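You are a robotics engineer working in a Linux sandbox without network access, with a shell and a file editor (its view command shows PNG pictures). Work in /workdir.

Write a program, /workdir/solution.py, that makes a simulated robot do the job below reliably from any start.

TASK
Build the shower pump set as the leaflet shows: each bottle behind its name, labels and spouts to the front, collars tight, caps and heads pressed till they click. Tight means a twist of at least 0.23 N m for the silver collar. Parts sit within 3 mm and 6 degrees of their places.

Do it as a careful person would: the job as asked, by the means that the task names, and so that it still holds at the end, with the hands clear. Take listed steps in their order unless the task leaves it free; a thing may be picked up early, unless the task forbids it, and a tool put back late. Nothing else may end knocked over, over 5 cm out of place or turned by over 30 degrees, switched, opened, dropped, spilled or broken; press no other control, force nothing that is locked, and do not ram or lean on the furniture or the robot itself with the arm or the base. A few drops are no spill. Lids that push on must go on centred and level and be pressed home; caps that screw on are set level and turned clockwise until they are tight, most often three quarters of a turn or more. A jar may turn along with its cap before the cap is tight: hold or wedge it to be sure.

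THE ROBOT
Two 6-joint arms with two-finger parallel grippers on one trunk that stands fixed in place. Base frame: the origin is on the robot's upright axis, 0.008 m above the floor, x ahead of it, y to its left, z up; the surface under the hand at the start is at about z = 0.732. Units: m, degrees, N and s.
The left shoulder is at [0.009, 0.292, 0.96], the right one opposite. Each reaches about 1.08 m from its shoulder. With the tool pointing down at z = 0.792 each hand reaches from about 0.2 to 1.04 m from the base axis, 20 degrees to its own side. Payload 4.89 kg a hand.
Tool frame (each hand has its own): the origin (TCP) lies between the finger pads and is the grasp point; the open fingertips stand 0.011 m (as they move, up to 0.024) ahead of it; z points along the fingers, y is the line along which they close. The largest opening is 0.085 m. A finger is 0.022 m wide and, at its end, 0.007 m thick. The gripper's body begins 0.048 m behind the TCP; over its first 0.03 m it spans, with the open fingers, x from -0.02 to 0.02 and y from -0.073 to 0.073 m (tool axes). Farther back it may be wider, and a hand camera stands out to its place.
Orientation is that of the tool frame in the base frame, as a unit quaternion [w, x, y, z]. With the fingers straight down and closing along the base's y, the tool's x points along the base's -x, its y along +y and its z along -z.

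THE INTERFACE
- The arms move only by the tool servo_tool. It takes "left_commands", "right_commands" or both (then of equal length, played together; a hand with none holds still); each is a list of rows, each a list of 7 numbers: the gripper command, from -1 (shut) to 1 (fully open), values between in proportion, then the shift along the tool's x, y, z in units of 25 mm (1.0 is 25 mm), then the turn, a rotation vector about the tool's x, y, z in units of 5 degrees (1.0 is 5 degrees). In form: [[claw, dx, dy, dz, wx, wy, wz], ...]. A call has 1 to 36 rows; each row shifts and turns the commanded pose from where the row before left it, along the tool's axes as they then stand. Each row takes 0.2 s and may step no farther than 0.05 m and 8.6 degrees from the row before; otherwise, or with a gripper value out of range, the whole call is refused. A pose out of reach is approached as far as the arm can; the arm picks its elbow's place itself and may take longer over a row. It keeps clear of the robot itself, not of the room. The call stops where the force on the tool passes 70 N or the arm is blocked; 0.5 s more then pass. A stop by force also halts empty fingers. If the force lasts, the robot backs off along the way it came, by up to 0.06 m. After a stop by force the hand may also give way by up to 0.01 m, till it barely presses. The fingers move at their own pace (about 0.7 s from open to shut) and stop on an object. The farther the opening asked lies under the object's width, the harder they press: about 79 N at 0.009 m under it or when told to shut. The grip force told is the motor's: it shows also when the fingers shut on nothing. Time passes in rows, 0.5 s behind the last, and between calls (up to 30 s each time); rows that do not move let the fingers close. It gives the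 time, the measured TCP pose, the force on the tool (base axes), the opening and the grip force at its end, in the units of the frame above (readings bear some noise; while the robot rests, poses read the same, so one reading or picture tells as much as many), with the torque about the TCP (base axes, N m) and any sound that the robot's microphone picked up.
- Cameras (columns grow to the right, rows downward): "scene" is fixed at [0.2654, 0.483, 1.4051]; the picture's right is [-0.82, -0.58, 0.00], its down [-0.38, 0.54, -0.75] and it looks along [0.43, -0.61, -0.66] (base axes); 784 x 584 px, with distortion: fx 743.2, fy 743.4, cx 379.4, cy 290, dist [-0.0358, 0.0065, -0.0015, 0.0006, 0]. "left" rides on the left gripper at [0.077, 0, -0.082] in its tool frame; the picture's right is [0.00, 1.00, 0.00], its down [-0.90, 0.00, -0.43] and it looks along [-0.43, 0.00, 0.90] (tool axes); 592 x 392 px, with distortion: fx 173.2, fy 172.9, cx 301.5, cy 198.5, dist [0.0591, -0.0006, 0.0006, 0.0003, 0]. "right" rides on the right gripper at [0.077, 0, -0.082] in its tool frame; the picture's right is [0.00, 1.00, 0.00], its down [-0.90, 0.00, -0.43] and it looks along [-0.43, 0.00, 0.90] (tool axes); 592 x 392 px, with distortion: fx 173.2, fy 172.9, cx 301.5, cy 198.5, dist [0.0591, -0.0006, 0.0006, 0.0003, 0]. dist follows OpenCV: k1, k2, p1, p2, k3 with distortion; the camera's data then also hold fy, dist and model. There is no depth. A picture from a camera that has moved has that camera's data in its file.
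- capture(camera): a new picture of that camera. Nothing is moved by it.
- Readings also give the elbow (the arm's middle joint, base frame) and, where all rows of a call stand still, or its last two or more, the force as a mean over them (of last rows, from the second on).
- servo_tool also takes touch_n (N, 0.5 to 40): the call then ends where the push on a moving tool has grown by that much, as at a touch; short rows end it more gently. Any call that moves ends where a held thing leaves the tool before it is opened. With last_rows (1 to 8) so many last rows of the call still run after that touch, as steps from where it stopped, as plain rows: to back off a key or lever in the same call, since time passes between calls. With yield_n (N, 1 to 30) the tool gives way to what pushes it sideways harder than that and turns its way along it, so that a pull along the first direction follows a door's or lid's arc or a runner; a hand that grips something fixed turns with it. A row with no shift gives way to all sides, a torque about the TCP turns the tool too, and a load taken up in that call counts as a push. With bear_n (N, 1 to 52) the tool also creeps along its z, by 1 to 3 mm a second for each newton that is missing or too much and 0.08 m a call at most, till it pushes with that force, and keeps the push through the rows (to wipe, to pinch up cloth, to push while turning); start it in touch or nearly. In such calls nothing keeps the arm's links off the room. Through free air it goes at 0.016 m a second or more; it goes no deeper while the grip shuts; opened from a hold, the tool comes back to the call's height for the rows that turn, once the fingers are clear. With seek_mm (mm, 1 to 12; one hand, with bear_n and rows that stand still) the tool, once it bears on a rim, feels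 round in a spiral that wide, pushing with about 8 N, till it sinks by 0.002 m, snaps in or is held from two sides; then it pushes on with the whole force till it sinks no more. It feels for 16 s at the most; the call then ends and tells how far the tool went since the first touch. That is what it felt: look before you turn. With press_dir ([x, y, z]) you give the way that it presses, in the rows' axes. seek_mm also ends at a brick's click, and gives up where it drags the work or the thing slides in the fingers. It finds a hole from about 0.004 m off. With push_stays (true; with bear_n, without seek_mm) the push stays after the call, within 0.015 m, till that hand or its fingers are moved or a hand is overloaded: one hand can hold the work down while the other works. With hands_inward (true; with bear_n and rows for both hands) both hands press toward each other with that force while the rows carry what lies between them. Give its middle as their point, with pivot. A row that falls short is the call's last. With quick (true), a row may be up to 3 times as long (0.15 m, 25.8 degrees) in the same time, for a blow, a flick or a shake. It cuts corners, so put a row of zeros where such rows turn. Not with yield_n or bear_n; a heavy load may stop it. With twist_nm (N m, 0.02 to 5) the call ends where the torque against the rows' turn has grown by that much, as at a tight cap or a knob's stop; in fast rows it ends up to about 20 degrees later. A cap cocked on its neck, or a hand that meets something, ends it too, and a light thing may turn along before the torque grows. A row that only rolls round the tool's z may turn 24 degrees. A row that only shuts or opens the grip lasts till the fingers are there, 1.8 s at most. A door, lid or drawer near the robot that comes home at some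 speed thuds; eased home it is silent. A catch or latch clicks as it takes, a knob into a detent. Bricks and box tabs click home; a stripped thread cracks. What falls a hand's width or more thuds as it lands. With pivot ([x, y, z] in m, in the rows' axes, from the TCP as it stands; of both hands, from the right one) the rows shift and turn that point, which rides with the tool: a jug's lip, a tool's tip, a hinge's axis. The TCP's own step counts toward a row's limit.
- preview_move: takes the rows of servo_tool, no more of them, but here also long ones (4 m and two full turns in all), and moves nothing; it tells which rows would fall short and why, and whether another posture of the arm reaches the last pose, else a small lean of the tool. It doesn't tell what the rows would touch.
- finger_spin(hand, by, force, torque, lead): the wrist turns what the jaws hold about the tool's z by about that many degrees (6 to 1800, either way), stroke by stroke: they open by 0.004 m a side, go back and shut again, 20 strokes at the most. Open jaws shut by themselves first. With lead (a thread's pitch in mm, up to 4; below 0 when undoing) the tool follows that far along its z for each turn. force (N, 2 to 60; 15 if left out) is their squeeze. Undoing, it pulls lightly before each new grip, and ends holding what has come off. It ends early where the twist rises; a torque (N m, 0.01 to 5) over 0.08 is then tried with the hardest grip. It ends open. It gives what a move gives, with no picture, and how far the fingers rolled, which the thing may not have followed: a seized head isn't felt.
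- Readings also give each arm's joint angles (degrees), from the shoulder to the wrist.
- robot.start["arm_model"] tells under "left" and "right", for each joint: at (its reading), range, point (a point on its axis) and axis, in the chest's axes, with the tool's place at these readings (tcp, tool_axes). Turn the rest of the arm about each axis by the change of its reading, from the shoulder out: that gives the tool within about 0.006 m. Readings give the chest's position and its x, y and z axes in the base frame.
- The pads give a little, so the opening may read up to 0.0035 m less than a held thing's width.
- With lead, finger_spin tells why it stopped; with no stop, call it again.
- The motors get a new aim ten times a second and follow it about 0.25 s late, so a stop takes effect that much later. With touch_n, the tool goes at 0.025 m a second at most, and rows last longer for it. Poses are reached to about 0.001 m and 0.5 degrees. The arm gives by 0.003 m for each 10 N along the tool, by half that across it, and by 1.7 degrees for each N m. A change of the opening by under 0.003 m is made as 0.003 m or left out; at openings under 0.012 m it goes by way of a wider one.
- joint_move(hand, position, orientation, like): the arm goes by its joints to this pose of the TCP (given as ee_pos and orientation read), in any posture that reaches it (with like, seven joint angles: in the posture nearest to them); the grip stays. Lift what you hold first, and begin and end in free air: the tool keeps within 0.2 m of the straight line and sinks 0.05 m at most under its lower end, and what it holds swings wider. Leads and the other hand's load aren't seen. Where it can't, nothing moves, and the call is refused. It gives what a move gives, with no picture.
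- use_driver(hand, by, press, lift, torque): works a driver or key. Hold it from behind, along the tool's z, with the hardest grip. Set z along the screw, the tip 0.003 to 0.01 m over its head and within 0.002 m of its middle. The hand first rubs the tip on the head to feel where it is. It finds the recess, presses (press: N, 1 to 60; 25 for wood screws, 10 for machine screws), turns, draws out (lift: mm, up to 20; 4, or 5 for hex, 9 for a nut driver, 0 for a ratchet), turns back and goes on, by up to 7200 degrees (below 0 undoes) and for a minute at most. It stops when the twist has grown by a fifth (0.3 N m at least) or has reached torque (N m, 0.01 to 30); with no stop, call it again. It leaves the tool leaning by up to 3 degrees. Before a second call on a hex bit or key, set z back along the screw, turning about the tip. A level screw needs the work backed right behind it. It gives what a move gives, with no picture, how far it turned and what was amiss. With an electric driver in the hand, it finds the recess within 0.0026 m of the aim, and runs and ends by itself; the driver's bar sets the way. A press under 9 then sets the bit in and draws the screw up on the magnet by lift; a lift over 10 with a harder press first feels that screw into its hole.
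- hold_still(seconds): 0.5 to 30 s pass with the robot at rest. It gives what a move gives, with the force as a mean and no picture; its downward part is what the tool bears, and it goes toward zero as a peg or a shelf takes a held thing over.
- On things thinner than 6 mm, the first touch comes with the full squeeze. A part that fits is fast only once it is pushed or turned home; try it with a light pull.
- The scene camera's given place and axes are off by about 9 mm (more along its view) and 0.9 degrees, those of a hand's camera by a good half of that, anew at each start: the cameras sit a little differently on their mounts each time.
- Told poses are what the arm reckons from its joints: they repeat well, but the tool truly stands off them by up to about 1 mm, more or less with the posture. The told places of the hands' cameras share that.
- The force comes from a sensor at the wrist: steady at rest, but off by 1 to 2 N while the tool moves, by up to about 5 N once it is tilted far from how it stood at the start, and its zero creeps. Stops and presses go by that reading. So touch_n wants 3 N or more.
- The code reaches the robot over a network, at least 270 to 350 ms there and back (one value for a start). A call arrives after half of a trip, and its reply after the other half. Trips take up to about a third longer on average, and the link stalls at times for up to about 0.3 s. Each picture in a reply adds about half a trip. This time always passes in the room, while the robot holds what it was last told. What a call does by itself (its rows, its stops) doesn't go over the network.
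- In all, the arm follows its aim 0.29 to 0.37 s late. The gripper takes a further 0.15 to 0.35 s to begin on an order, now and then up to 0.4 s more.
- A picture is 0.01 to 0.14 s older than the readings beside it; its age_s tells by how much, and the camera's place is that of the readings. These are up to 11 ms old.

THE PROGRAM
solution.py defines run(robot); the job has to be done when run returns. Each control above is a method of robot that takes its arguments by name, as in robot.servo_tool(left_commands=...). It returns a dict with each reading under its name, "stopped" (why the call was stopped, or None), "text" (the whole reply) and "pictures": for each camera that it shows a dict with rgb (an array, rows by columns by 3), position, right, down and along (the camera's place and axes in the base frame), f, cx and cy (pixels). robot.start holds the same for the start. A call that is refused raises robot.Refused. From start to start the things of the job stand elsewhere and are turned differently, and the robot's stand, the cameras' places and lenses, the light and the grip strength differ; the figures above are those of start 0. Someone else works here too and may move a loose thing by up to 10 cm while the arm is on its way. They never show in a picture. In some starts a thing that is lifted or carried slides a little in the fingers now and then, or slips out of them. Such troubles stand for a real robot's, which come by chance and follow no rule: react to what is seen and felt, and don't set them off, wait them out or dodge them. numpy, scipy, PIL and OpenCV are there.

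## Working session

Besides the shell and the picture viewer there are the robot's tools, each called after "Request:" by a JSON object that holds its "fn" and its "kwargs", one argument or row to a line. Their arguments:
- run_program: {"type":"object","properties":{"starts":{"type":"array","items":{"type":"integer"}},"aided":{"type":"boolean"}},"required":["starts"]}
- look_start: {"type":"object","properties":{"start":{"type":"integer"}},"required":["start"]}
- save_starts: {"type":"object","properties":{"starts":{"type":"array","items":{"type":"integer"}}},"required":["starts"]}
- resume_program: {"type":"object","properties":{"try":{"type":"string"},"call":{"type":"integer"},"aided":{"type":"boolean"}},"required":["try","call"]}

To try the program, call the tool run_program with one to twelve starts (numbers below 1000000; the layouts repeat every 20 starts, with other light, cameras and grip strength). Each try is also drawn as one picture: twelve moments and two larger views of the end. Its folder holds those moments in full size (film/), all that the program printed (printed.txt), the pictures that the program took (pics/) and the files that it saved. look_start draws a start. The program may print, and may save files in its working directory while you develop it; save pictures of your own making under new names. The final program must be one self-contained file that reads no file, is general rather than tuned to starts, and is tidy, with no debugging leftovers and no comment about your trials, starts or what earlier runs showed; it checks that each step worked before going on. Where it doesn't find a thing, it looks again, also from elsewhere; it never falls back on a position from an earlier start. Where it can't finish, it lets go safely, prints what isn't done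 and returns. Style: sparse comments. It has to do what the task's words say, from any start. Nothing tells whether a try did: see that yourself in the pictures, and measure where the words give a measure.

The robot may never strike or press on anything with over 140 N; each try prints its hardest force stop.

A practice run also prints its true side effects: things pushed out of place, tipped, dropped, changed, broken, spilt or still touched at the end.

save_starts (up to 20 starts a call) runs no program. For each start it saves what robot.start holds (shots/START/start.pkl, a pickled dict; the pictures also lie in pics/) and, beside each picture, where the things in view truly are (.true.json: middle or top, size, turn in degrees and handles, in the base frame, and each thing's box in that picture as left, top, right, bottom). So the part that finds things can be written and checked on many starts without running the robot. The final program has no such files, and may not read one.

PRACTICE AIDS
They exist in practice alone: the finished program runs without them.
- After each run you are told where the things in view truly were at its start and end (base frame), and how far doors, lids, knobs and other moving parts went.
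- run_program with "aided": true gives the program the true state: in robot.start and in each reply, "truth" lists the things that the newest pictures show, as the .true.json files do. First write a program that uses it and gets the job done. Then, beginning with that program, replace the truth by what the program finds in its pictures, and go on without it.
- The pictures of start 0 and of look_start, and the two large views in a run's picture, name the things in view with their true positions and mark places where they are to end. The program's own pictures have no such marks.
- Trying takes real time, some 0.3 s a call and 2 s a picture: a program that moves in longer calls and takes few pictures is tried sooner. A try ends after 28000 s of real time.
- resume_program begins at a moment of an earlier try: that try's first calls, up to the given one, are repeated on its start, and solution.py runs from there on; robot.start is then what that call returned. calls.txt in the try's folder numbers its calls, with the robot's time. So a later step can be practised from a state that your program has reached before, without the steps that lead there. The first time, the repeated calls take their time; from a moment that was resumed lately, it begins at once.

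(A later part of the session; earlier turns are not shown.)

Request:
{"fn": "run_program", "kwargs": {
  "starts": [213,169,170,203,172,126]
}}

```text
start 213: the program ran to its end; ended at 1521 s after 594 calls; force stops 0; side effects: ps head3 on the floor; picture: runs/071_start213/film.png
truly, at the start (base frame, m): pump stand middle [0.746, -0.137, 0.8], turned -84.0 degrees; black drip tray middle [0.909, -0.163, 0.745], turned 90.0 degrees; drip grate middle [0.568, -0.389, 0.748], turned -169.0 degrees; shampoo refill bottle middle [0.864, 0.2, 0.795], turned -109.0 degrees; white pump middle [0.886, -0.34, 0.822], turned -103.0 degrees; conditioner refill bottle middle [0.773, 0.058, 0.795], turned -86.0 degrees; white pump middle [0.877, -0.381, 0.822], turned -103.0 degrees; body wash refill bottle middle [0.885, 0.004, 0.795], turned -78.0 degrees; white pump middle [0.867, -0.422, 0.822], turned -103.0 degrees; bamboo top plate middle [0.521, -0.04, 0.742], turned 72.0 degrees; silver collar middle [0.709, 0.046, 0.744], turned 30.0 degrees; black pump head middle [0.687, -0.301, 0.746], turned -125.0 degrees; silver collar middle [0.622, 0.051, 0.744], turned -81.0 degrees; black pump head middle [0.717, -0.368, 0.746], turned 94.0 degrees; silver collar middle [0.589, 0.115, 0.744], turned -62.0 degrees; black pump head middle [0.765, -0.314, 0.746], turned -82.0 degrees
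truly, at the end (base frame, m): pump stand middle [0.454, 0.215, 0.8], turned -99.0 degrees; black drip tray middle [0.421, 0.22, 0.758], turned 81.0 degrees; drip grate middle [0.422, 0.221, 0.765], turned 81.0 degrees; shampoo refill bottle middle [0.495, 0.268, 0.808], turned -99.0 degrees; white pump middle [0.477, 0.152, 0.833], turned 109.0 degrees; conditioner refill bottle middle [0.486, 0.21, 0.808], turned -99.0 degrees; white pump middle [0.495, 0.268, 0.833], turned -149.0 degrees; body wash refill bottle middle [0.477, 0.152, 0.808], turned -101.0 degrees; white pump middle [0.486, 0.211, 0.833], turned -41.0 degrees; bamboo top plate middle [0.486, 0.21, 0.849], turned 81.0 degrees; silver collar middle [0.477, 0.152, 0.865], turned -14.0 degrees; black pump head middle [0.479, 0.265, 0.902], turned -78.0 degrees; silver collar middle [0.486, 0.21, 0.865], turned -124.0 degrees; black pump head middle [0.717, -0.368, 0.746], turned 94.0 degrees; silver collar middle [0.495, 0.268, 0.865], turned 49.0 degrees; post cap middle [0.502, 0.312, 0.863], turned -76.0 degrees
Trying again: the head does not sit right.
Trying again: the head was not found.
Trying again: the head was not found.
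Trying again: the head was not found.
Stopped: the head was not found.
Not fitted: head 2, head 3

start 169: the program ran to its end; ended at 1194 s after 494 calls; force stops 0; side effects: none; picture: runs/071_start169/film.png
truly, at the start (base frame, m): pump stand middle [0.697, -0.04, 0.807], turned -137.0 degrees; black drip tray middle [0.497, -0.081, 0.752], turned -79.0 degrees; drip grate middle [0.419, -0.268, 0.755], turned -35.0 degrees; shampoo refill bottle middle [0.679, 0.336, 0.802], turned -178.0 degrees; white pump middle [0.769, -0.249, 0.828], turned -66.0 degrees; conditioner refill bottle middle [0.777, 0.152, 0.802], turned -69.0 degrees; white pump middle [0.786, -0.288, 0.828], turned -66.0 degrees; body wash refill bottle middle [0.695, 0.248, 0.802], turned -90.0 degrees; white pump middle [0.803, -0.326, 0.828], turned -66.0 degrees; bamboo top plate middle [0.433, 0.191, 0.748], turned -151.0 degrees; silver collar middle [0.522, 0.066, 0.751], turned -75.0 degrees; black pump head middle [0.582, -0.226, 0.753], turned -117.0 degrees; silver collar middle [0.677, 0.122, 0.751], turned -71.0 degrees; black pump head middle [0.669, -0.286, 0.753], turned -91.0 degrees; silver collar middle [0.631, 0.215, 0.751], turned -110.0 degrees; black pump head middle [0.676, -0.349, 0.753], turned -135.0 degrees
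truly, at the end (base frame, m): pump stand middle [0.698, -0.04, 0.807], turned -137.0 degrees; black drip tray middle [0.675, -0.015, 0.765], turned -137.0 degrees; drip grate middle [0.675, -0.015, 0.772], turned 43.0 degrees; shampoo refill bottle middle [0.762, -0.023, 0.815], turned -137.0 degrees; white pump middle [0.762, -0.022, 0.839], turned -12.0 degrees; conditioner refill bottle middle [0.72, -0.063, 0.815], turned -137.0 degrees; white pump middle [0.72, -0.062, 0.839], turned 146.0 degrees; body wash refill bottle middle [0.677, -0.103, 0.815], turned -136.0 degrees; white pump middle [0.677, -0.103, 0.839], turned 125.0 degrees; bamboo top plate middle [0.719, -0.063, 0.855], turned -137.0 degrees; silver collar middle [0.72, -0.063, 0.871], turned 18.0 degrees; black pump head middle [0.751, -0.01, 0.909], turned -137.0 degrees; silver collar middle [0.762, -0.023, 0.871], turned 20.0 degrees; black pump head middle [0.666, -0.09, 0.909], turned -138.0 degrees; silver collar middle [0.677, -0.103, 0.871], turned -46.0 degrees; black pump head middle [0.709, -0.05, 0.909], turned -138.0 degrees
Trying again: the part slipped out.

start 170: the program ran to its end; ended at 1020 s after 454 calls; force stops 0; side effects: none; picture: runs/071_start170/film.png
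truly, at the start (base frame, m): pump stand middle [0.837, -0.095, 0.816], turned -74.0 degrees; black drip tray middle [0.566, -0.099, 0.758], turned 154.0 degrees; drip grate middle [0.642, -0.281, 0.761], turned 81.0 degrees; shampoo refill bottle middle [0.88, 0.29, 0.81], turned -107.0 degrees; white pump middle [0.847, -0.311, 0.838], turned -87.0 degrees; conditioner refill bottle middle [0.855, 0.107, 0.81], turned -98.0 degrees; white pump middle [0.85, -0.355, 0.838], turned -87.0 degrees; body wash refill bottle middle [0.82, 0.19, 0.81], turned -108.0 degrees; white pump middle [0.853, -0.399, 0.838], turned -87.0 degrees; bamboo top plate middle [0.575, 0.118, 0.754], turned -21.0 degrees; silver collar middle [0.699, 0.001, 0.757], turned 67.0 degrees; black pump head middle [0.751, -0.268, 0.759], turned -92.0 degrees; silver collar middle [0.748, 0.13, 0.757], turned -87.0 degrees; black pump head middle [0.76, -0.318, 0.759], turned -89.0 degrees; silver collar middle [0.778, 0.255, 0.757], turned -80.0 degrees; black pump head middle [0.744, -0.392, 0.759], turned -73.0 degrees
truly, at the end (base frame, m): pump stand middle [0.575, -0.1, 0.816], turned -74.0 degrees; black drip tray middle [0.541, -0.11, 0.771], turned 106.0 degrees; drip grate middle [0.541, -0.108, 0.779], turned 106.0 degrees; shampoo refill bottle middle [0.59, -0.031, 0.824], turned -76.0 degrees; white pump middle [0.625, -0.148, 0.85], turned -164.0 degrees; conditioner refill bottle middle [0.608, -0.09, 0.824], turned -74.0 degrees; white pump middle [0.59, -0.032, 0.85], turned -165.0 degrees; body wash refill bottle middle [0.624, -0.148, 0.824], turned -74.0 degrees; white pump middle [0.607, -0.09, 0.85], turned -145.0 degrees; bamboo top plate middle [0.607, -0.09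, 0.867], turned 106.0 degrees; silver collar middle [0.59, -0.031, 0.883], turned 140.0 degrees; black pump head middle [0.59, -0.094, 0.923], turned -77.0 degrees; silver collar middle [0.608, -0.09, 0.883], turned 80.0 degrees; black pump head middle [0.608, -0.153, 0.923], turned -74.0 degrees; silver collar middle [0.624, -0.148, 0.883], turned 87.0 degrees; black pump head middle [0.573, -0.036, 0.923], turned -74.0 degrees

start 203: the program ran to its end; ended at 1264 s after 492 calls; force stops 0; side effects: none; picture: runs/071_start203/film.png
truly, at the start (base frame, m): pump stand middle [0.847, 0.115, 0.817], turned 96.0 degrees; black drip tray middle [0.535, 0.153, 0.755], turned 28.0 degrees; drip grate middle [0.592, -0.009, 0.758], turned -111.0 degrees; shampoo refill bottle middle [0.835, 0.487, 0.811], turned -96.0 degrees; white pump middle [0.882, -0.094, 0.84], turned -95.0 degrees; conditioner refill bottle middle [0.816, 0.297, 0.811], turned -139.0 degrees; white pump middle [0.878, -0.141, 0.84], turned -95.0 degrees; body wash refill bottle middle [0.808, 0.388, 0.811], turned 134.0 degrees; white pump middle [0.874, -0.188, 0.84], turned -95.0 degrees; bamboo top plate middle [0.577, 0.403, 0.751], turned 99.0 degrees; silver collar middle [0.707, 0.248, 0.754], turned -76.0 degrees; black pump head middle [0.73, 0.036, 0.756], turned -65.0 degrees; silver collar middle [0.663, 0.317, 0.754], turned -88.0 degrees; black pump head middle [0.746, -0.047, 0.756], turned -121.0 degrees; silver collar middle [0.694, 0.458, 0.754], turned -63.0 degrees; black pump head middle [0.677, -0.176, 0.756], turned -81.0 degrees
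truly, at the end (base frame, m): pump stand middle [0.59, 0.05, 0.817], turned 96.0 degrees; black drip tray middle [0.628, 0.054, 0.769], turned -84.0 degrees; drip grate middle [0.629, 0.054, 0.777], turned 96.0 degrees; shampoo refill bottle middle [0.562, -0.019, 0.825], turned 96.0 degrees; conditioner refill bottle middle [0.556, 0.047, 0.825], turned 96.0 degrees; white pump middle [0.556, 0.047, 0.853], turned -157.0 degrees; body wash refill bottle middle [0.549, 0.112, 0.825], turned 95.0 degrees; white pump middle [0.562, -0.019, 0.853], turned -146.0 degrees; bamboo top plate middle [0.555, 0.047, 0.871], turned -84.0 degrees; silver collar middle [0.562, -0.019, 0.888], turned -37.0 degrees; black pump head middle [0.58, -0.017, 0.93], turned 95.0 degrees; silver collar middle [0.556, 0.047, 0.888], turned -5.0 degrees; black pump head middle [0.574, 0.048, 0.93], turned 96.0 degrees; silver collar middle [0.549, 0.112, 0.888], turned 14.0 degrees; black pump head middle [0.567, 0.113, 0.931], turned 95.0 degrees; post cap middle [0.543, 0.162, 0.887], turned -47.0 degrees

start 172: the program ran to its end; ended at 1549 s after 626 calls; force stops 0; side effects: none; picture: runs/071_start172/film.png
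truly, at the start (base frame, m): pump stand middle [0.766, -0.197, 0.802], turned 75.0 degrees; black drip tray middle [0.554, -0.218, 0.745], turned 53.0 degrees; drip grate middle [0.422, -0.416, 0.748], turned 41.0 degrees; shampoo refill bottle middle [0.85, 0.079, 0.796], turned -102.0 degrees; white pump middle [0.762, -0.417, 0.823], turned -111.0 degrees; conditioner refill bottle middle [0.743, -0.015, 0.796], turned -119.0 degrees; white pump middle [0.746, -0.457, 0.823], turned -111.0 degrees; body wash refill bottle middle [0.779, 0.076, 0.796], turned -104.0 degrees; white pump middle [0.73, -0.498, 0.823], turned -111.0 degrees; bamboo top plate middle [0.513, 0.166, 0.742], turned -109.0 degrees; silver collar middle [0.665, -0.048, 0.745], turned -62.0 degrees; black pump head middle [0.565, -0.344, 0.747], turned -82.0 degrees; silver collar middle [0.657, 0.028, 0.745], turned -98.0 degrees; black pump head middle [0.645, -0.387, 0.747], turned -93.0 degrees; silver collar middle [0.65, 0.132, 0.745], turned 14.0 degrees; black pump head middle [0.615, -0.474, 0.747], turned -81.0 degrees
truly, at the end (base frame, m): pump stand middle [0.517, -0.159, 0.802], turned 76.0 degrees; black drip tray middle [0.551, -0.167, 0.759], turned -104.0 degrees; drip grate middle [0.55, -0.167, 0.766], turned -104.0 degrees; shampoo refill bottle middle [0.471, -0.209, 0.81], turned 76.0 degrees; white pump middle [0.471, -0.209, 0.835], turned -22.0 degrees; conditioner refill bottle middle [0.486, -0.151, 0.81], turned 76.0 degrees; white pump middle [0.486, -0.151, 0.835], turned -11.0 degrees; body wash refill bottle middle [0.501, -0.093, 0.81], turned 76.0 degrees; white pump middle [0.501, -0.093, 0.835], turned -20.0 degrees; bamboo top plate middle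 [0.486, -0.15, 0.851], turned -104.0 degrees; silver collar middle [0.471, -0.209, 0.867], turned -13.0 degrees; black pump head middle [0.487, -0.213, 0.906], turned 75.0 degrees; silver collar middle [0.486, -0.151, 0.868], turned 111.0 degrees; black pump head middle [0.502, -0.155, 0.906], turned 76.0 degrees; silver collar middle [0.501, -0.093, 0.868], turned -70.0 degrees; black pump head middle [0.517, -0.097, 0.906], turned 75.0 degrees
Trying again: the part slipped out.
Trying again: the part slipped out.

start 126: the program ran to its end; ended at 1143 s after 456 calls; force stops 0; side effects: none; picture: runs/071_start126/film.png
truly, at the start (base frame, m): pump stand middle [0.796, -0.121, 0.82], turned 179.0 degrees; black drip tray middle [0.591, -0.103, 0.759], turned 101.0 degrees; drip grate middle [0.59, -0.319, 0.762], turned -63.0 degrees; shampoo refill bottle middle [0.886, 0.315, 0.814], turned -56.0 degrees; white pump middle [0.802, -0.298, 0.843], turned -98.0 degrees; conditioner refill bottle middle [0.906, 0.076, 0.814], turned -111.0 degrees; white pump middle [0.796, -0.345, 0.843], turned -98.0 degrees; body wash refill bottle middle [0.914, 0.19, 0.814], turned -79.0 degrees; white pump middle [0.789, -0.391, 0.843], turned -98.0 degrees; bamboo top plate middle [0.616, 0.222, 0.755], turned -106.0 degrees; silver collar middle [0.817, 0.001, 0.758], turned 155.0 degrees; black pump head middle [0.733, -0.226, 0.76], turned -97.0 degrees; silver collar middle [0.722, 0.186, 0.758], turned -107.0 degrees; black pump head middle [0.708, -0.289, 0.76], turned -94.0 degrees; silver collar middle [0.784, 0.158, 0.758], turned 154.0 degrees; black pump head middle [0.704, -0.345, 0.76], turned -94.0 degrees
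truly, at the end (base frame, m): pump stand middle [0.62, -0.055, 0.82], turned 179.0 degrees; black drip tray middle [0.621, -0.018, 0.773], turned -1.0 degrees; drip grate middle [0.621, -0.017, 0.781], turned -1.0 degrees; shampoo refill bottle middle [0.684, -0.091, 0.829], turned 179.0 degrees; white pump middle [0.685, -0.091, 0.856], turned 92.0 degrees; conditioner refill bottle middle [0.619, -0.09, 0.829], turned 179.0 degrees; white pump middle [0.619, -0.089, 0.856], turned 89.0 degrees; body wash refill bottle middle [0.555, -0.089, 0.829], turned 178.0 degrees; white pump middle [0.555, -0.088, 0.856], turned 50.0 degrees; bamboo top plate middle [0.62, -0.09, 0.873], turned 179.0 degrees; silver collar middle [0.684, -0.091, 0.891], turned -18.0 degrees; black pump head middle [0.685, -0.073, 0.933], turned 178.0 degrees; silver collar middle [0.619, -0.09, 0.891], turned 76.0 degrees; black pump head middle [0.619, -0.071, 0.933], turned 178.0 degrees; silver collar middle [0.555, -0.089, 0.891], turned 125.0 degrees; black pump head middle [0.556, -0.07, 0.933], turned 178.0 degrees
```

```bash
cd /workdir; md5sum solution.py /tmp/solution_071.py; wc solution.py; ls; ls runs 2>/dev/null | tail -8
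```

```text
7f9444c0655fa2b8fc930743367d8c98  solution.py
7f9444c0655fa2b8fc930743367d8c98  /tmp/solution_071.py
 1852 11042 91941 solution.py
build.py
dev
pics
runs
shots
solution.py
src
start0
tr.py
069_start213
070_start213
071_start126
071_start169
071_start170
071_start172
071_start203
071_start213
```

```bash
cd /workdir; ls runs/071_start213; cat runs/071_start213/printed.txt | tail -20; cat src/e_job.py
```

```text
calls.txt
film
film.png
pics
printed.txt
solution.py
Trying again: the head does not sit right.
Trying again: the head was not found.
Trying again: the head was not found.
Trying again: the head was not found.
Stopped: the head was not found.
Not fitted: head 2, head 3


# The job

# Where parts go, in the leaflet's order and in mm from the stand: their heights when set on and when home,
# how far above the first they meet their seat, and the turns that they may have.
Seat = collections.namedtuple('Seat', 'xs y rest home entry yaws', defaults=(range(0, 360, 30),))
SEATS = {
    'tray': Seat((0,), RECESS_Y, 14, 14, 4, (0, 180)),
    'grate': Seat((0,), RECESS_Y, 18, 18, 12.5, (0, 180)),
    'bottle': Seat(SLOT_X, ROW_Y, 14, 14, 22),
    'plate': Seat((0,), ROW_Y, 114, 114, 24, (0, 180)),
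    'cap': Seat(POST_X, ROW_Y, 125.5, 124, 9),
    'pump': Seat(SLOT_X, ROW_Y, 137.5, 137.5, 28),
    'collar': Seat(SLOT_X, ROW_Y, 137, 127.8, 29),
    'head': Seat(SLOT_X, ROW_Y, 173, 166.5, 3, (0,)),
}
LARGE_THINGS = dict(stand=1, plate=1, grate=1, tray=1)
OTHER_THINGS = dict(rack=1, bottle=3, head=3, collar=3, cap=2)
LOOKOUTS = ((0.52, -0.03, 0), (0.52, 0.14, 80), (0.76, 0.14, 80),
            (0.78, -0.02, 0), (0.76, -0.2, -80), (0.52, -0.2, -80))
TABLE_AREA, NEAR_AREA, FAR_AREA = (0.25, 1.1, -0.7, 0.55), (0.2, 0.55, -0.55, 0.55), (0.78, 1.12, -0.65, 0.55)
# For each attempt at a seat, by how many mm the aim is shifted and its corners are swung round.
NUDGES = [(0, 0)] + [(1, 0)] * 3 + [(0, 1.3), (0, -1.3)] + [(1.7, 0)] * 3 + [(0, 0)] + [(2.4, 0)] * 3
FAINT, SEEN, SURE, MISS = 0.27, 0.35, 0.47, 0.06
ASKEW = 3.5
TIGHT_NM = 0.36
SNAPS = ('cap', 'head')


def level(pose, z):
    return Pose([*pose.p[:2], z], turn(pose.yaw))


def area_round(centre, reach):
    return centre[0] - reach, centre[0] + reach, centre[1] - reach, centre[1] + reach


class Job:
    def __init__(self, robot):
        self.robot, self.readings = robot, dict(robot.start, sounds=[])
        self.arms = [Arm(robot, name, self.readings) for name in SIDES]
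        self.steps = [(kind, slot) for kind, seat in SEATS.items() for slot in range(len(seat.xs))]
        self.things, self.built, self.homes, self.failed = [], [], {}, []
        self.table = self.scale = self.edge = self.stand = self.first_sight = self.chosen = None
        self.thread, self.has_room = 1000, False

    # Finding things

    def tour(self, back=0.0):
        """Pictures of the whole table from both hands, which have to be empty."""
        views = []
        for arm in self.arms:
            arm.opening = WIDE
            if self.edge:
                self.park(arm)
        for x, y, yaw in LOOKOUTS:
            ends = [upright([x - back, y + 0.22 * arm.side, 1.02], yaw) for arm in self.arms]
            rows = [arm.rows(arm.leg(arm.pose, end)) for arm, end in zip(self.arms, ends)]
            count = max(map(len, rows))
            left, right = (own + [arm.row()] * (count - len(own)) for arm, own in zip(self.arms, rows))
            for k in range(0, count, 36):
                reply = self.robot.servo_tool(left_commands=left[k:k + 36], right_commands=right[k:k + 36])
                self.readings.update(reply)
                if reply['stopped']:
                    raise Trouble(reply['stopped'])
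            views += [arm.look() for arm in self.arms]
        return views

    def survey(self, back):
        views = self.tour(back)
        by_hand = [[view for view in views if view.mount is arm.mount] for arm in self.arms]
        for own in by_hand:
            own[0].mount[:] = 0
            fit_mount(own, spread(3, 3, 3, 0.4, 0.4, 0.4))
        overhead = Overhead(views, TABLE_AREA)
        self.table = max(np.arange(0.72, 0.78, 0.004), key=lambda z: (abs(overhead.edges(z)) ** 4).sum()) - 0.009
        self.scale = max(np.arange(0.88, 1.13, 0.02), key=lambda scale: sum(
            overhead.search(Thing(kind, Pose(self.table * UP), scale), 1)[0][0] for kind in ('plate', 'tray')))
        leaflet = Thing('leaflet', *straight_edge(views, FAR_AREA, self.table, np.arange(1, 1.21, 0.05)))
        for wanted in (LARGE_THINGS, LARGE_THINGS | OTHER_THINGS):
            self.things = [leaflet]
            for kind, count in wanted.items():
                self.discover(kind, count, overhead)
            self.table, self.stand = calibrate(self.things[1:], views, self.table), self.things[1]
            self.scale, self.built = self.stand.scale, [self.stand]
            overhead.levels.clear()
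        for own in by_hand:
            fit_mount(own, spread(1, 1, 1))
        for hole in self.rack_holes():
            pump = Thing('pump', hole, self.scale)
            pump.pose = fit([pump], views, self.things, spread(2, 2))[1]
            self.things.append(pump)
        self.edge = straight_edge(views, NEAR_AREA, self.table, [1.6])[0]
        for thing in self.things:
            thing.colour = colour_of(thing, views, self.things)
        for view in views:
            note_patches(self.things, view)
        self.first_sight = views, [copy.copy(thing) for thing in self.things]

    def discover(self, kind, count, overhead):
        sought = Thing(kind, Pose(self.table * UP), self.scale)
        for shown, pose in sightings([sought], overhead, self.things, 2 * count + 4):
            thing = Thing(kind, pose, self.scale)
            if shown > SEEN and not any(map(thing.overlaps, self.things)):
                self.things.append(thing)
                if len(self.loose(kind)) == count:
                    return
        raise Trouble(f'a {kind} was not found')

    def rack_holes(self):
        return [self.loose('rack')[0].pose @ Pose(np.array([x, 0, RACK_TOP]) * MM * self.scale) for x in RACK_X]

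    def loose(self, kind):
        return [thing for thing in self.things if thing.kind == kind and thing not in self.built]

    def group(self, thing):
        """A thing and what rides on it."""
        if thing is not self.stand:
            return [thing]
        loose = self.besides(self.built + [held for arm in self.arms for held in arm.load[:1]])
        return self.built + [part for part in loose
                             if self.on_stand(part, part.pose) and propped(part, self.table) and not part.lost]

    def besides(self, group):
        return [thing for thing in self.things if thing not in group]

    def track(self, thing, views):
        """Brings a thing's pose up to date, searching round it if need be; returns whether it was seen."""
        group = self.group(thing)
        shown, pose = fit(group, views, self.things, spread(2, 2, yaw=2 * thing.shows_turn), Pose(thing.pose.p))
        if shown < 0.6:
            margin = 0.16 if thing.kind in LARGE_THINGS or shown < FAINT else 0.02
            overhead = Overhead(views, area_round(thing.middle, np.ptp(thing.corners, axis=0)[:2].max() / 2 + margin))
            nearby = fit(group, views, self.things, spread(8, 8, yaw=5 * thing.shows_turn), Pose(thing.pose.p))
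            elsewhere, new = ranked([nearby] + sightings(group, overhead, self.besides(group), 4)[:1])[0]
            if elsewhere > max(shown + (0.07 if thing is self.stand else 0.15), SEEN + 0.07):
                shown, pose = elsewhere, new
                forget_label(thing)
        if shown > FAINT:
            place(group, pose)
        return shown > FAINT

    def look(self, arm):
        """A picture from the hand; things that are plainly no longer in their places are sought in it."""
        view = arm.look()
        for thing in self.besides(self.built + arm.load):
            near = norm(thing.pose.p - view.camera.p) < 0.38
            if near and thing.kind != 'leaflet' and not thing.lost and not propped(thing, self.table):
                found = match(thing, view, self.things)
                in_sight = len(found.points) > 0.7 * len(thing.edges(view.camera.p)[0])
                if in_sight and found.hits.sum() < 0.12 * found.weight.sum():
                    self.track(thing, [view])
        note_patches(self.things, view)
        return view

    def look_round(self, spot, height):
        """Three pictures of a spot from different sides, chosen so that little of its surroundings is hidden."""
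        arm = min(self.arms, key=lambda arm: norm(arm.base - spot) - len(arm.load))
        if not arm.load:
            arm.opening = 0.06
        others = [thing for thing in self.besides(arm.load) if not thing.lost]
        clutter = Clutter(self.besides(arm.load), self.table)
        ring = circle(height / 4, max(spot[2], self.table + 0.045), *spot[:2])
        points, lookouts = np.vstack([*hand_points(arm.opening), arm.pose.to_local(cloud(arm.load))]), []
        for yaw in range(-160, 161, 40):
            for back in np.arange(0, 0.4, 0.03):
                tool = upright([*(spot + back * unit(arm.base - spot))[:2], self.table + height], yaw)
                tool = tool.raised(clutter.rise(tool.to_world(points)))
                if arm.strain(tool, 0.02) < np.inf:
                    hidden = np.any([thing.hides(ring, tool.to_world(EYE), 0) for thing in others], axis=0)
                    lookouts.append((yaw, ~hidden, tool))
                    break

        def merit(three):
            yaws, shown, _ = zip(*three)
            variety = np.minimum(np.diff(yaws), 80).sum() - np.abs(yaws).mean()
            return np.sqrt(np.sum(shown, axis=0)).mean() + variety / 500

        views = []
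        for *_, tool in max(itertools.combinations(lookouts, 3), key=merit, default=lookouts):
            self.travel(arm, tool)
            views.append(self.look(arm))
        return views

    def scenery(self, thing, pose):
        """How much of a find beside the stand the first pictures showed already, where nothing stood then."""
        if self.on_stand(thing, pose):
            return 0
        return max(fit([Thing(thing.kind, pose, self.scale)], *self.first_sight, spread(1, 1, 1))[0] - 0.15, 0)

    def perches(self, thing):
        """The holes and the seat that a part may have dropped into, straight or askew."""
        taken = [other.pose.p for other in self.besides([thing]) if other.kind == thing.kind]
        seats = [self.stand.pose @ self.seat(kind, slot) for kind, slot in self.steps[:1] if kind == thing.kind]
        turns = [Pose(R=turn(yaw)) for yaw in range(0, 360, 12)]
        ways = turns + [spin @ HUNG_ON_STEM for spin in turns] if thing.kind == 'head' else [Pose()]
        pairs = list(itertools.product(seats, ways))
        if thing.kind == 'pump':
            pairs += itertools.product(self.rack_holes(), ways + [spin @ HUNG_IN_RACK for spin in turns])
        return [seat @ way for seat, way in pairs if all(norm(seat.p - p) > 0.01 for p in taken)]

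    def finds(self, thing, views, centre=None, reach=None):
        """Likely poses of a lost thing round a spot, or else all over the table, best first."""
        group, area, perches, ledges = self.group(thing), TABLE_AREA, self.perches(thing), [0]
        if reach:
            area, perches = area_round(centre, reach), [pose for pose in perches if apart(pose.p, centre) < reach]
            ledges = [0] if thing is self.stand else LEDGES
        levels, found = self.table + np.multiply(ledges, MM * self.scale), []
        for shown, pose in views and landings(group, views, self.besides(group), levels, area, perches):
            misses = sum(norm(pose.p - p) < 0.015 for p in thing.misses)
            found.append((shown - self.scenery(thing, pose) - MISS * misses, pose))
        return ranked(found)

    def locate(self, thing):
        """Seeks a lost thing round where it last was, then all over the table, and checks each find from close by."""
        group, spot, thing.lost = self.group(thing), thing.middle, True
        size, checked = np.ptp(thing.shape.corners, axis=0).max(), []
        best = FAINT - MISS * len(thing.misses), None
        guess = thing.resting(spot, turn(thing.pose.yaw), self.table)
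        for reach in (0.25, None):
            place(group, guess)
            views = self.look_round(thing.middle, 0.24) if reach else self.tour()
            if thing is not self.stand:
                self.track(self.stand, views)
            for shown, pose in self.finds(thing, views, spot, reach):
                place(group, pose)
                if shown > FAINT and best[0] < SURE and all(norm(thing.middle - middle) > 0.02 for middle in checked):
                    checked.append(thing.middle)
                    close = views[:3] * bool(reach) + self.look_round(thing.middle, min(0.1 + size, 0.18))
                    best = ranked([best] + self.finds(thing, close, thing.middle, 0.03 + size))[0]
                    log(f'  LOCATE {thing.kind} {shown:.2f} at {(pose.p*1e3).round()} best {best[0]:.2f}', best[1] and f'tilt {best[1].tilt:.0f} at {(best[1].p*1e3).round()}', f'views {[v.n for v in close]}')
            if best[0] >= SURE or any(arm.load for arm in self.arms):
                break
        place(group, best[1] or guess)
        if not best[1]:
            raise Trouble(f'the {thing.kind} was not found')
        thing.lost, thing.fallen, thing.grip = False, thing.pose.tilt > 60 and thing.kind in FALLEN_GRIPS, 0
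        forget_label(thing)

    def find(self, arm, thing):
        """Brings a thing's pose up to date; returns the hand's last picture."""
        view = self.look(arm)
        if self.track(thing, [view]):
            return view
        self.locate(thing)
        return self.look(arm)

    # Handling things

    def park(self, arm):
        rest = upright(REST * (1, arm.side, 1), 0)
        if norm(arm.pose.p - rest.p) > 0.05:
            arm.servo(arm.rows(route(arm, rest, Clutter(self.besides(arm.load), self.table), rest.p[2], 1)))

    def travel(self, arm, end):
        for other in self.arms:
            if other is not arm:
                self.park(other)
        cruise, pace = self.table + 0.17, 1
        if arm.load:
            cruise = min(arm.pose.p[2] - arm.load[0].corners[:, 2].min() + self.table + 0.035, end.p[2] + 0.015)
            pace = 0.5 if self.stand in arm.load else 0.7
        if apart(end.p, arm.pose.p) < 0.02:
            cruise = end.p[2]
        arm.servo(arm.rows(route(arm, end, Clutter(self.besides(arm.load), self.table), cruise, pace)))

    def efforts(self, things):
        """A function for what it costs an arm to hold one of these things, by a grasp, at a pose."""
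        everything = Clutter(self.things, self.table)
        around = {thing: Clutter(self.besides(self.group(thing)), self.table) for thing in things}
        fingers, body = hand_points(gape(things[0]))
        outline = things[0].pose.to_local(cloud(self.group(things[0])))

        @functools.cache
        def access(thing, pose, grasp):
            tool = pose @ grasp
            cost = (everything if pose is thing.pose else around[thing]).crowding(tool.to_world(body) - 2 * MM * UP)
            if self.on_stand(thing, pose) and pose.tilt < 30:
                facing = tool.R[:, 1] @ self.stand.pose.R[:, 0]
< truncated lines 293-517 >
...2] - 8 * MM, ready)))
        if arm.pose.p[2] > tool.p[2] + ready + 4 * MM and arm.feel(tool.raised(ready), 5 * MM):
            raise Trouble(f'the {part.kind} met something above its seat')
        for attempt, (shift, swing) in enumerate(NUDGES):
            slack = dict(head=8 * MM, tray=(1.4 + 0.25 * attempt) * MM).get(part.kind, min(entry / 2, 8 * MM))
            view = self.look(arm)
            grasp = self.held_at(arm, view)
            nudge = Pose(turn(137 * attempt)[0] * shift * MM, turn(np.degrees(swing * MM / radius)))
            goal = self.sight(view, part.kind, seat) @ nudge
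            tool = goal.raised(self.table + seat.p[2] - goal.p[2]) @ grasp
            if arm.span(arm.pose, Pose([*tool.p[:2], arm.pose.p[2]], tool.R)) > 0.1:
                arm.go(tool.raised(ready))
            arm.align(tool, grasp.inverse().p)
            arm.feel(arm.pose.raised(tool.p[2] - arm.pose.p[2] - 4 * MM))
            if 2 * MM < arm.pose.p[2] - tool.p[2] < entry - 3 * MM:
                arm.feel(arm.pose.raised(tool.p[2] - arm.pose.p[2] - 6 * MM), force=12)
            touches.append(arm.pose.p[2])
            above, sank = touches[-1] - tool.p[2], max(touches) - touches[-1] > 0.8 * entry
            if above < slack or sank and above < 8 * MM:
                if part.kind in SNAPS:
                    self.push(arm, part)
                # A head that neither clicks nor sinks stands on the rim of its stem.
                if part.kind != 'head' or self.clicked or arm.pose.p[2] < tool.p[2] - 5 * MM:
                    return
            arm.go(tool.raised(ready))
        raise Trouble(f'the {part.kind} does not go into its seat')

    def tighten(self, arm, collar):
        """Screws a collar down in strokes, slowly near the end, until the wrist feels the twist."""
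        arm.load, turned, sunk, snug, twist = [], 0, 0.0, False, 0.0
        tips = collar.to_world(GRIPS['collar'].z * MM * UP)
        square = upright(tips, tool_yaw(arm.pose)).raised(fingertip(width(collar)))
        if norm((square.p - arm.pose.p) * (1, 1, 0.5)) > 1.5 * MM or arm.pose.tilt < 178:
            arm.grip(gape(collar))
            arm.go(square)
        idle, top = arm.read('ft_torque')[2], arm.pose.p[2]
        arm.grip(width(collar) - 10 * MM)
        while twist < TIGHT_NM and turned < 2200:
            room, before = arm.posture(arm.pose)[2] + 160, arm.pose.p[2]
            if room < 20 - 18 * snug:
                arm.servo([arm.row(-4 * MM * UP)])
                arm.grip(gape(collar) - 3 * MM)
                arm.servo([arm.row((before - top + sunk) * UP)] + [arm.row(degrees=(room - 320) / 16 * UP)] * 16)
                arm.grip(width(collar) - 10 * MM)
                continue
            if snug:
                arm.servo([arm.row(degrees=0.7 * UP)] * 2, bear_n=10)
            else:
                free = self.thread - 150 - turned
                step, span = (10, min(room - 10, free)) if free > 10 else (3, min(room - 10, 108))
                snug = arm.servo([arm.row(degrees=step * UP)] * int(span / step), bear_n=10, twist_nm=0.2)
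            turned += room - 160 - arm.posture(arm.pose)[2] + snug * 20
            sunk += before - arm.pose.p[2]
            twist = arm.read('ft_torque')[2] - idle
            snug = snug or twist > 0.15
        arm.servo([arm.row(-4 * MM * UP)])
        log(f'  TIGHT {twist:.2f} turned {turned:.0f} sunk {sunk*1e3:.1f}')
        tight = twist >= TIGHT_NM and sunk > (SEATS['collar'].rest - SEATS['collar'].home - 3.5) * MM * self.scale
        if not tight:
            undo = -min(turned + 90, 1500)
            self.readings.update(self.robot.finger_spin(hand=arm.name, by=undo, force=40, lead=-3, torque=1))
        arm.grip(gape(collar) - 3 * MM)
        self.withdraw(arm)
        if not tight:
            raise Trouble('the collar did not screw down')
        self.thread = turned

    @property
    def clicked(self):
        return 'snap' in str(self.readings['sounds'])

    def push(self, arm, part):
        """Bears down ever harder until the part clicks or the hand has gone too far."""
        seat, down, held_head = SEATS[part.kind], -UP @ arm.pose.R, part.kind == 'head' and arm.load
        idle, top, force = arm.read('contact_force')[2], arm.pose.p[2], 0
        for way in (1, -1) * 5:
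            sunk, step = (top - arm.pose.p[2]) / MM, down * GIVE * min(59 - force, 14)
            on_rim = held_head and force > 17 and sunk < 1
            if self.clicked or on_rim or force > 56 or sunk > seat.rest - seat.home + 4:
                break
            if held_head and force > 16 and arm.read('finger_force') < 45:
                # With a weak grip, twisting works a head far enough on to stay there when it is let go.
                rows = [arm.row(step / 16, way * twist * down) for twist in np.repeat((7, -7, -7, 7) * 2, 2)]
                arm.servo(rows, pivot=arm.pose.to_local(part.pose.p).tolist())
            else:
                arm.servo([arm.row(step / 3)] * 3)
            force = arm.read('contact_force')[2] - idle
        arm.servo([arm.row(-down * GIVE * force / 2)] * 2)
        log(f'  PUSH {part.kind} {force:.0f} {self.clicked}')

    def press(self, arm, part):
        """Presses a part home from above, for when the fingers slide down it before it clicks."""
        top = [*part.pose.p[:2], part.corners[:, 2].max() + fingertip(0)]
        options = [(5 * (other is not arm) + abs(yaw) / 90, (other, upright(top, tool_yaw(arm.pose) + yaw)))
                   for other in self.arms for yaw in (0, 90, -90)]
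        arm, tool = cheapest(options, lambda option: option[0].strain(option[1], 0.03)) or options[0][1]
        arm.grip(0)
        self.travel(arm, tool.raised(HEADWAY))
        arm.align(tool, fingertip(0) * UP)
        arm.feel(arm.pose.raised(tool.p[2] - arm.pose.p[2] - 8 * MM))
        self.push(arm, part)
        arm.go(arm.pose.raised(0.03))
        if not self.clicked:
            raise Trouble(f'the {part.kind} did not click')
        return arm

    def inspect(self, arm, part, seat):
        """Checks that a part sits in its seat; returns how far it is turned there."""
        view, swivels = self.look(arm), part.kind == 'head'
        goal, slack = self.sight(view, part.kind, seat), spread(1.5, 1.5, 0.5, 0.3, 0.3, 2 * part.shows_turn)
        guesses = [level(part.pose, goal.p[2])] + [goal @ Pose(R=turn(yaw)) for yaw in range(-40, 41, 4)] * swivels
        twins = [Thing(part.kind, guess, self.scale) for guess in guesses]
        shown, part.pose = ranked(fit([twin], [view], self.besides([part]), slack) for twin in twins)[0]
        off = goal.inverse() @ part.pose
        astray = norm(off.p) > dict(tray=2, head=6).get(part.kind, 3) * MM
        gone = shown < (SURE if swivels else SEEN - 0.12)
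        askew = part.shows_turn and not swivels and abs(off.yaw) > ASKEW + 1
        if (gone or astray or askew) and not self.clicked:
            part.lost = gone or swivels
            raise Trouble(f'the {part.kind} does not sit right')
        part.pose = goal @ (Pose(R=turn(off.yaw)) if part.kind in SNAPS else level(off, 0))
        return off.yaw

    def straighten(self, head):
        """Turns a head that has clicked until its spout points to the front."""
        goal = Pose(head.pose.p, self.stand.pose.R)
        if abs(wrap(head.pose.yaw - goal.yaw)) < ASKEW:
            return
        choice = self.plan([head], lambda *_: [(0, goal)])
        if choice and self.pick(*choice[:3]):
            arm, tool = choice[0], Pose(head.pose.p, goal.R) @ head.pose.inverse() @ choice[0].pose
            try:
                arm.servo(arm.rows(arm.leg(arm.pose, tool, 0.2)), twist_nm=0.3)
            finally:
                self.release(arm)
            if abs(self.inspect(arm, head, self.stand.pose.inverse() @ goal)) < ASKEW:
                return
        raise Trouble('a spout does not point to the front')

    def read_label(self, bottle):
        """The turn that brings the label to the front; sides not yet seen are looked at while it may be on them."""
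        for yaw in QUARTERS:
            if not bottle.patches[yaw] and not bottle.patches[label_turn(bottle)]:
                self.look_round(bottle.to_world(-0.14 * Y @ turn(yaw)), 0.2)
        return label_turn(bottle)

    def parts_for(self, kind, slot):
        if kind != 'bottle':
            return [part for part in self.loose(kind) if self.on_stand(part, part.pose)] or self.loose(kind)
        bottles = [thing for thing in self.things if thing.kind == kind]
        bottles.sort(key=lambda bottle: -warmth(bottle.colour))
        names = [self.stand.patches[name] for name in range(3)]
        ranks = [np.median(name) for name in names] if all(names) else [1, 0, -1]
        return [bottles[sum(other > ranks[slot] for other in ranks)]]

    def prepare(self, kind, slot):
        """Moves and rights things until an arm can bring a part to this seat; returns that plan."""
        if self.portable(self.stand) and (kind == 'bottle' and not self.has_room or propped(self.stand, self.table)):
            self.relocate(self.stand)
            self.has_room = True
        for attempt in range(6):
            parts = self.parts_for(kind, slot)
            ready = [part for part in parts if not part.fallen] or parts * (kind == 'pump')
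            yaws = [self.read_label(ready[0])] if ready and kind == 'bottle' else SEATS[kind].yaws
            seats = [(0, self.stand.pose @ self.seat(kind, slot, yaw)) for yaw in yaws]
            choice = ready and self.plan(ready, lambda part, grasp: seats if suits_fitting(part, grasp) else ())
            if choice:
                return choice
            movable = list(filter(self.portable, (self.stand, parts[0])))
            if parts[0].fallen:
                self.right(parts[0], seats)
            elif movable:
                self.relocate(movable[attempt % len(movable)])
        parts[0].lost = True
        raise Trouble(f'no arm can bring the {kind} to its place')

    def fasten(self, arm, part, seat, home):
        if part.kind != 'collar' or norm((part.pose.p - self.stand.pose.to_world(seat.p)) * (1, 1, 0.5)) > 4 * MM:
            self.insert(arm, part, seat)
        if part.kind == 'collar':
            self.tighten(arm, part)
            part.pose = self.sight(self.look(arm), part.kind, home)
            return
        self.release(arm)
        part.fallen = False
        self.inspect(arm, part, home if self.clicked else seat)
        if part.kind == 'bottle' and self.read_label(part) != round(seat.yaw) % 360:
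            raise Trouble('the label is not at the front')
        if part.kind in SNAPS and not self.clicked:
            self.inspect(self.press(arm, part), part, home)

    def install(self, kind, slot):
        arm, part, grasp, goal = self.prepare(kind, slot)
        seat = self.stand.pose.inverse() @ goal
        home = seat.raised((SEATS[kind].home - SEATS[kind].rest) * MM * self.scale)
        if not self.pick(arm, part, grasp):
            raise Mishap(f'the {kind} has moved')
        self.readings['sounds'].clear()
        try:
            self.fasten(arm, part, seat, home)
        except Trouble:
            if kind not in SNAPS or not self.clicked:
                raise
            # What has clicked is fast, and lifting it for another attempt would lift the stand.
            arm = min(self.arms, key=lambda arm: norm(arm.pose.p - part.pose.p))
            arm.load, part.lost, part.fallen, part.pose = [part], False, False, self.stand.pose @ home
            with contextlib.suppress(Trouble):
                self.release(arm)
                self.inspect(arm, part, home)
        self.built.append(part)

    def put_back(self, arm):
        """Sets what the hand holds where it came from, or on a free spot if that has failed before."""
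        for thing in arm.load[:1]:
            goal = self.homes.pop(thing, None) if self.portable(thing) else self.homes.get(thing)
            if not goal:
                effort, grasp = self.efforts([thing]), thing.pose.inverse() @ arm.pose
                spots = free_spots(thing, self.besides(arm.load), self.edge, self.arms)
                if thing.fallen:
                    spots = [(cost, thing.resting(spot.p, thing.pose.R, self.table)) for cost, spot in spots]
                goal = cheapest(spots, lambda spot: effort(arm, thing, grasp, spot))
            if not goal:
                raise Trouble(f'there is no place for the {thing.kind}')
            self.set_down(arm, goal)

    def let_go(self, arm):
        if arm.load:
            arm.feel(arm.pose.raised(self.table - arm.pose.p[2]))
            self.release(arm)

    def take_stock(self):
        """Parts that were thrown out of the stand as it fell have to be found and fitted anew."""
        views = self.look_round(self.stand.middle, 0.18)
        for part in self.built[::-1]:
            if part.kind not in ('tray', 'grate') or fit([part], views, self.things, spread(0.7, 0.7, 0.3))[0] >= SURE:
                break
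            part.lost = True
            self.built.remove(part)
            self.steps.insert(0, (part.kind, 0))

    def recover(self):
        """Empties the hands and finds what is lost."""
        for arm in self.arms:
            self.put_back(arm)
        if self.built and self.stand.lost:
            self.locate(self.stand)
            self.take_stock()
        for thing in [thing for thing in self.things if thing.lost]:
            self.locate(thing)

    def persist(self, action):
        """Puts things in order and tries again until the action works or the same trouble has come too often."""
        troubles, self.failed = [], []
        while True:
            try:
                self.recover()
                return action(len(troubles))
            except (Trouble, self.robot.Refused) as trouble:
                troubles.append(str(trouble))
                by_chance = isinstance(trouble, Mishap)
                if troubles.count(str(trouble)) == (20 if by_chance else 4):
                    raise
                if self.chosen and not by_chance:
                    self.failed.append(self.chosen)
                print(f'Trying again: {trouble}.')

    def work(self):
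        if not self.built:
            self.persist(lambda attempt: self.survey(0.03 * (attempt % 4)))
        while self.steps:
            self.persist(lambda _: self.install(*self.steps[0]))
            self.steps.pop(0)
        for head in self.built[-3:]:
            self.persist(lambda _: self.straighten(head))


def run(robot):
    job = Job(robot)
    try:
        job.work()
    except Exception as trouble:
        print(f'Stopped: {trouble}.')
    if job.steps:
        print('Not fitted:', ', '.join(f'{kind} {slot + 1}' for kind, slot in job.steps))
    for step, arm in itertools.product((job.put_back, job.let_go, job.park), job.arms):
        with contextlib.suppress(Trouble, robot.Refused):
            step(arm)
```

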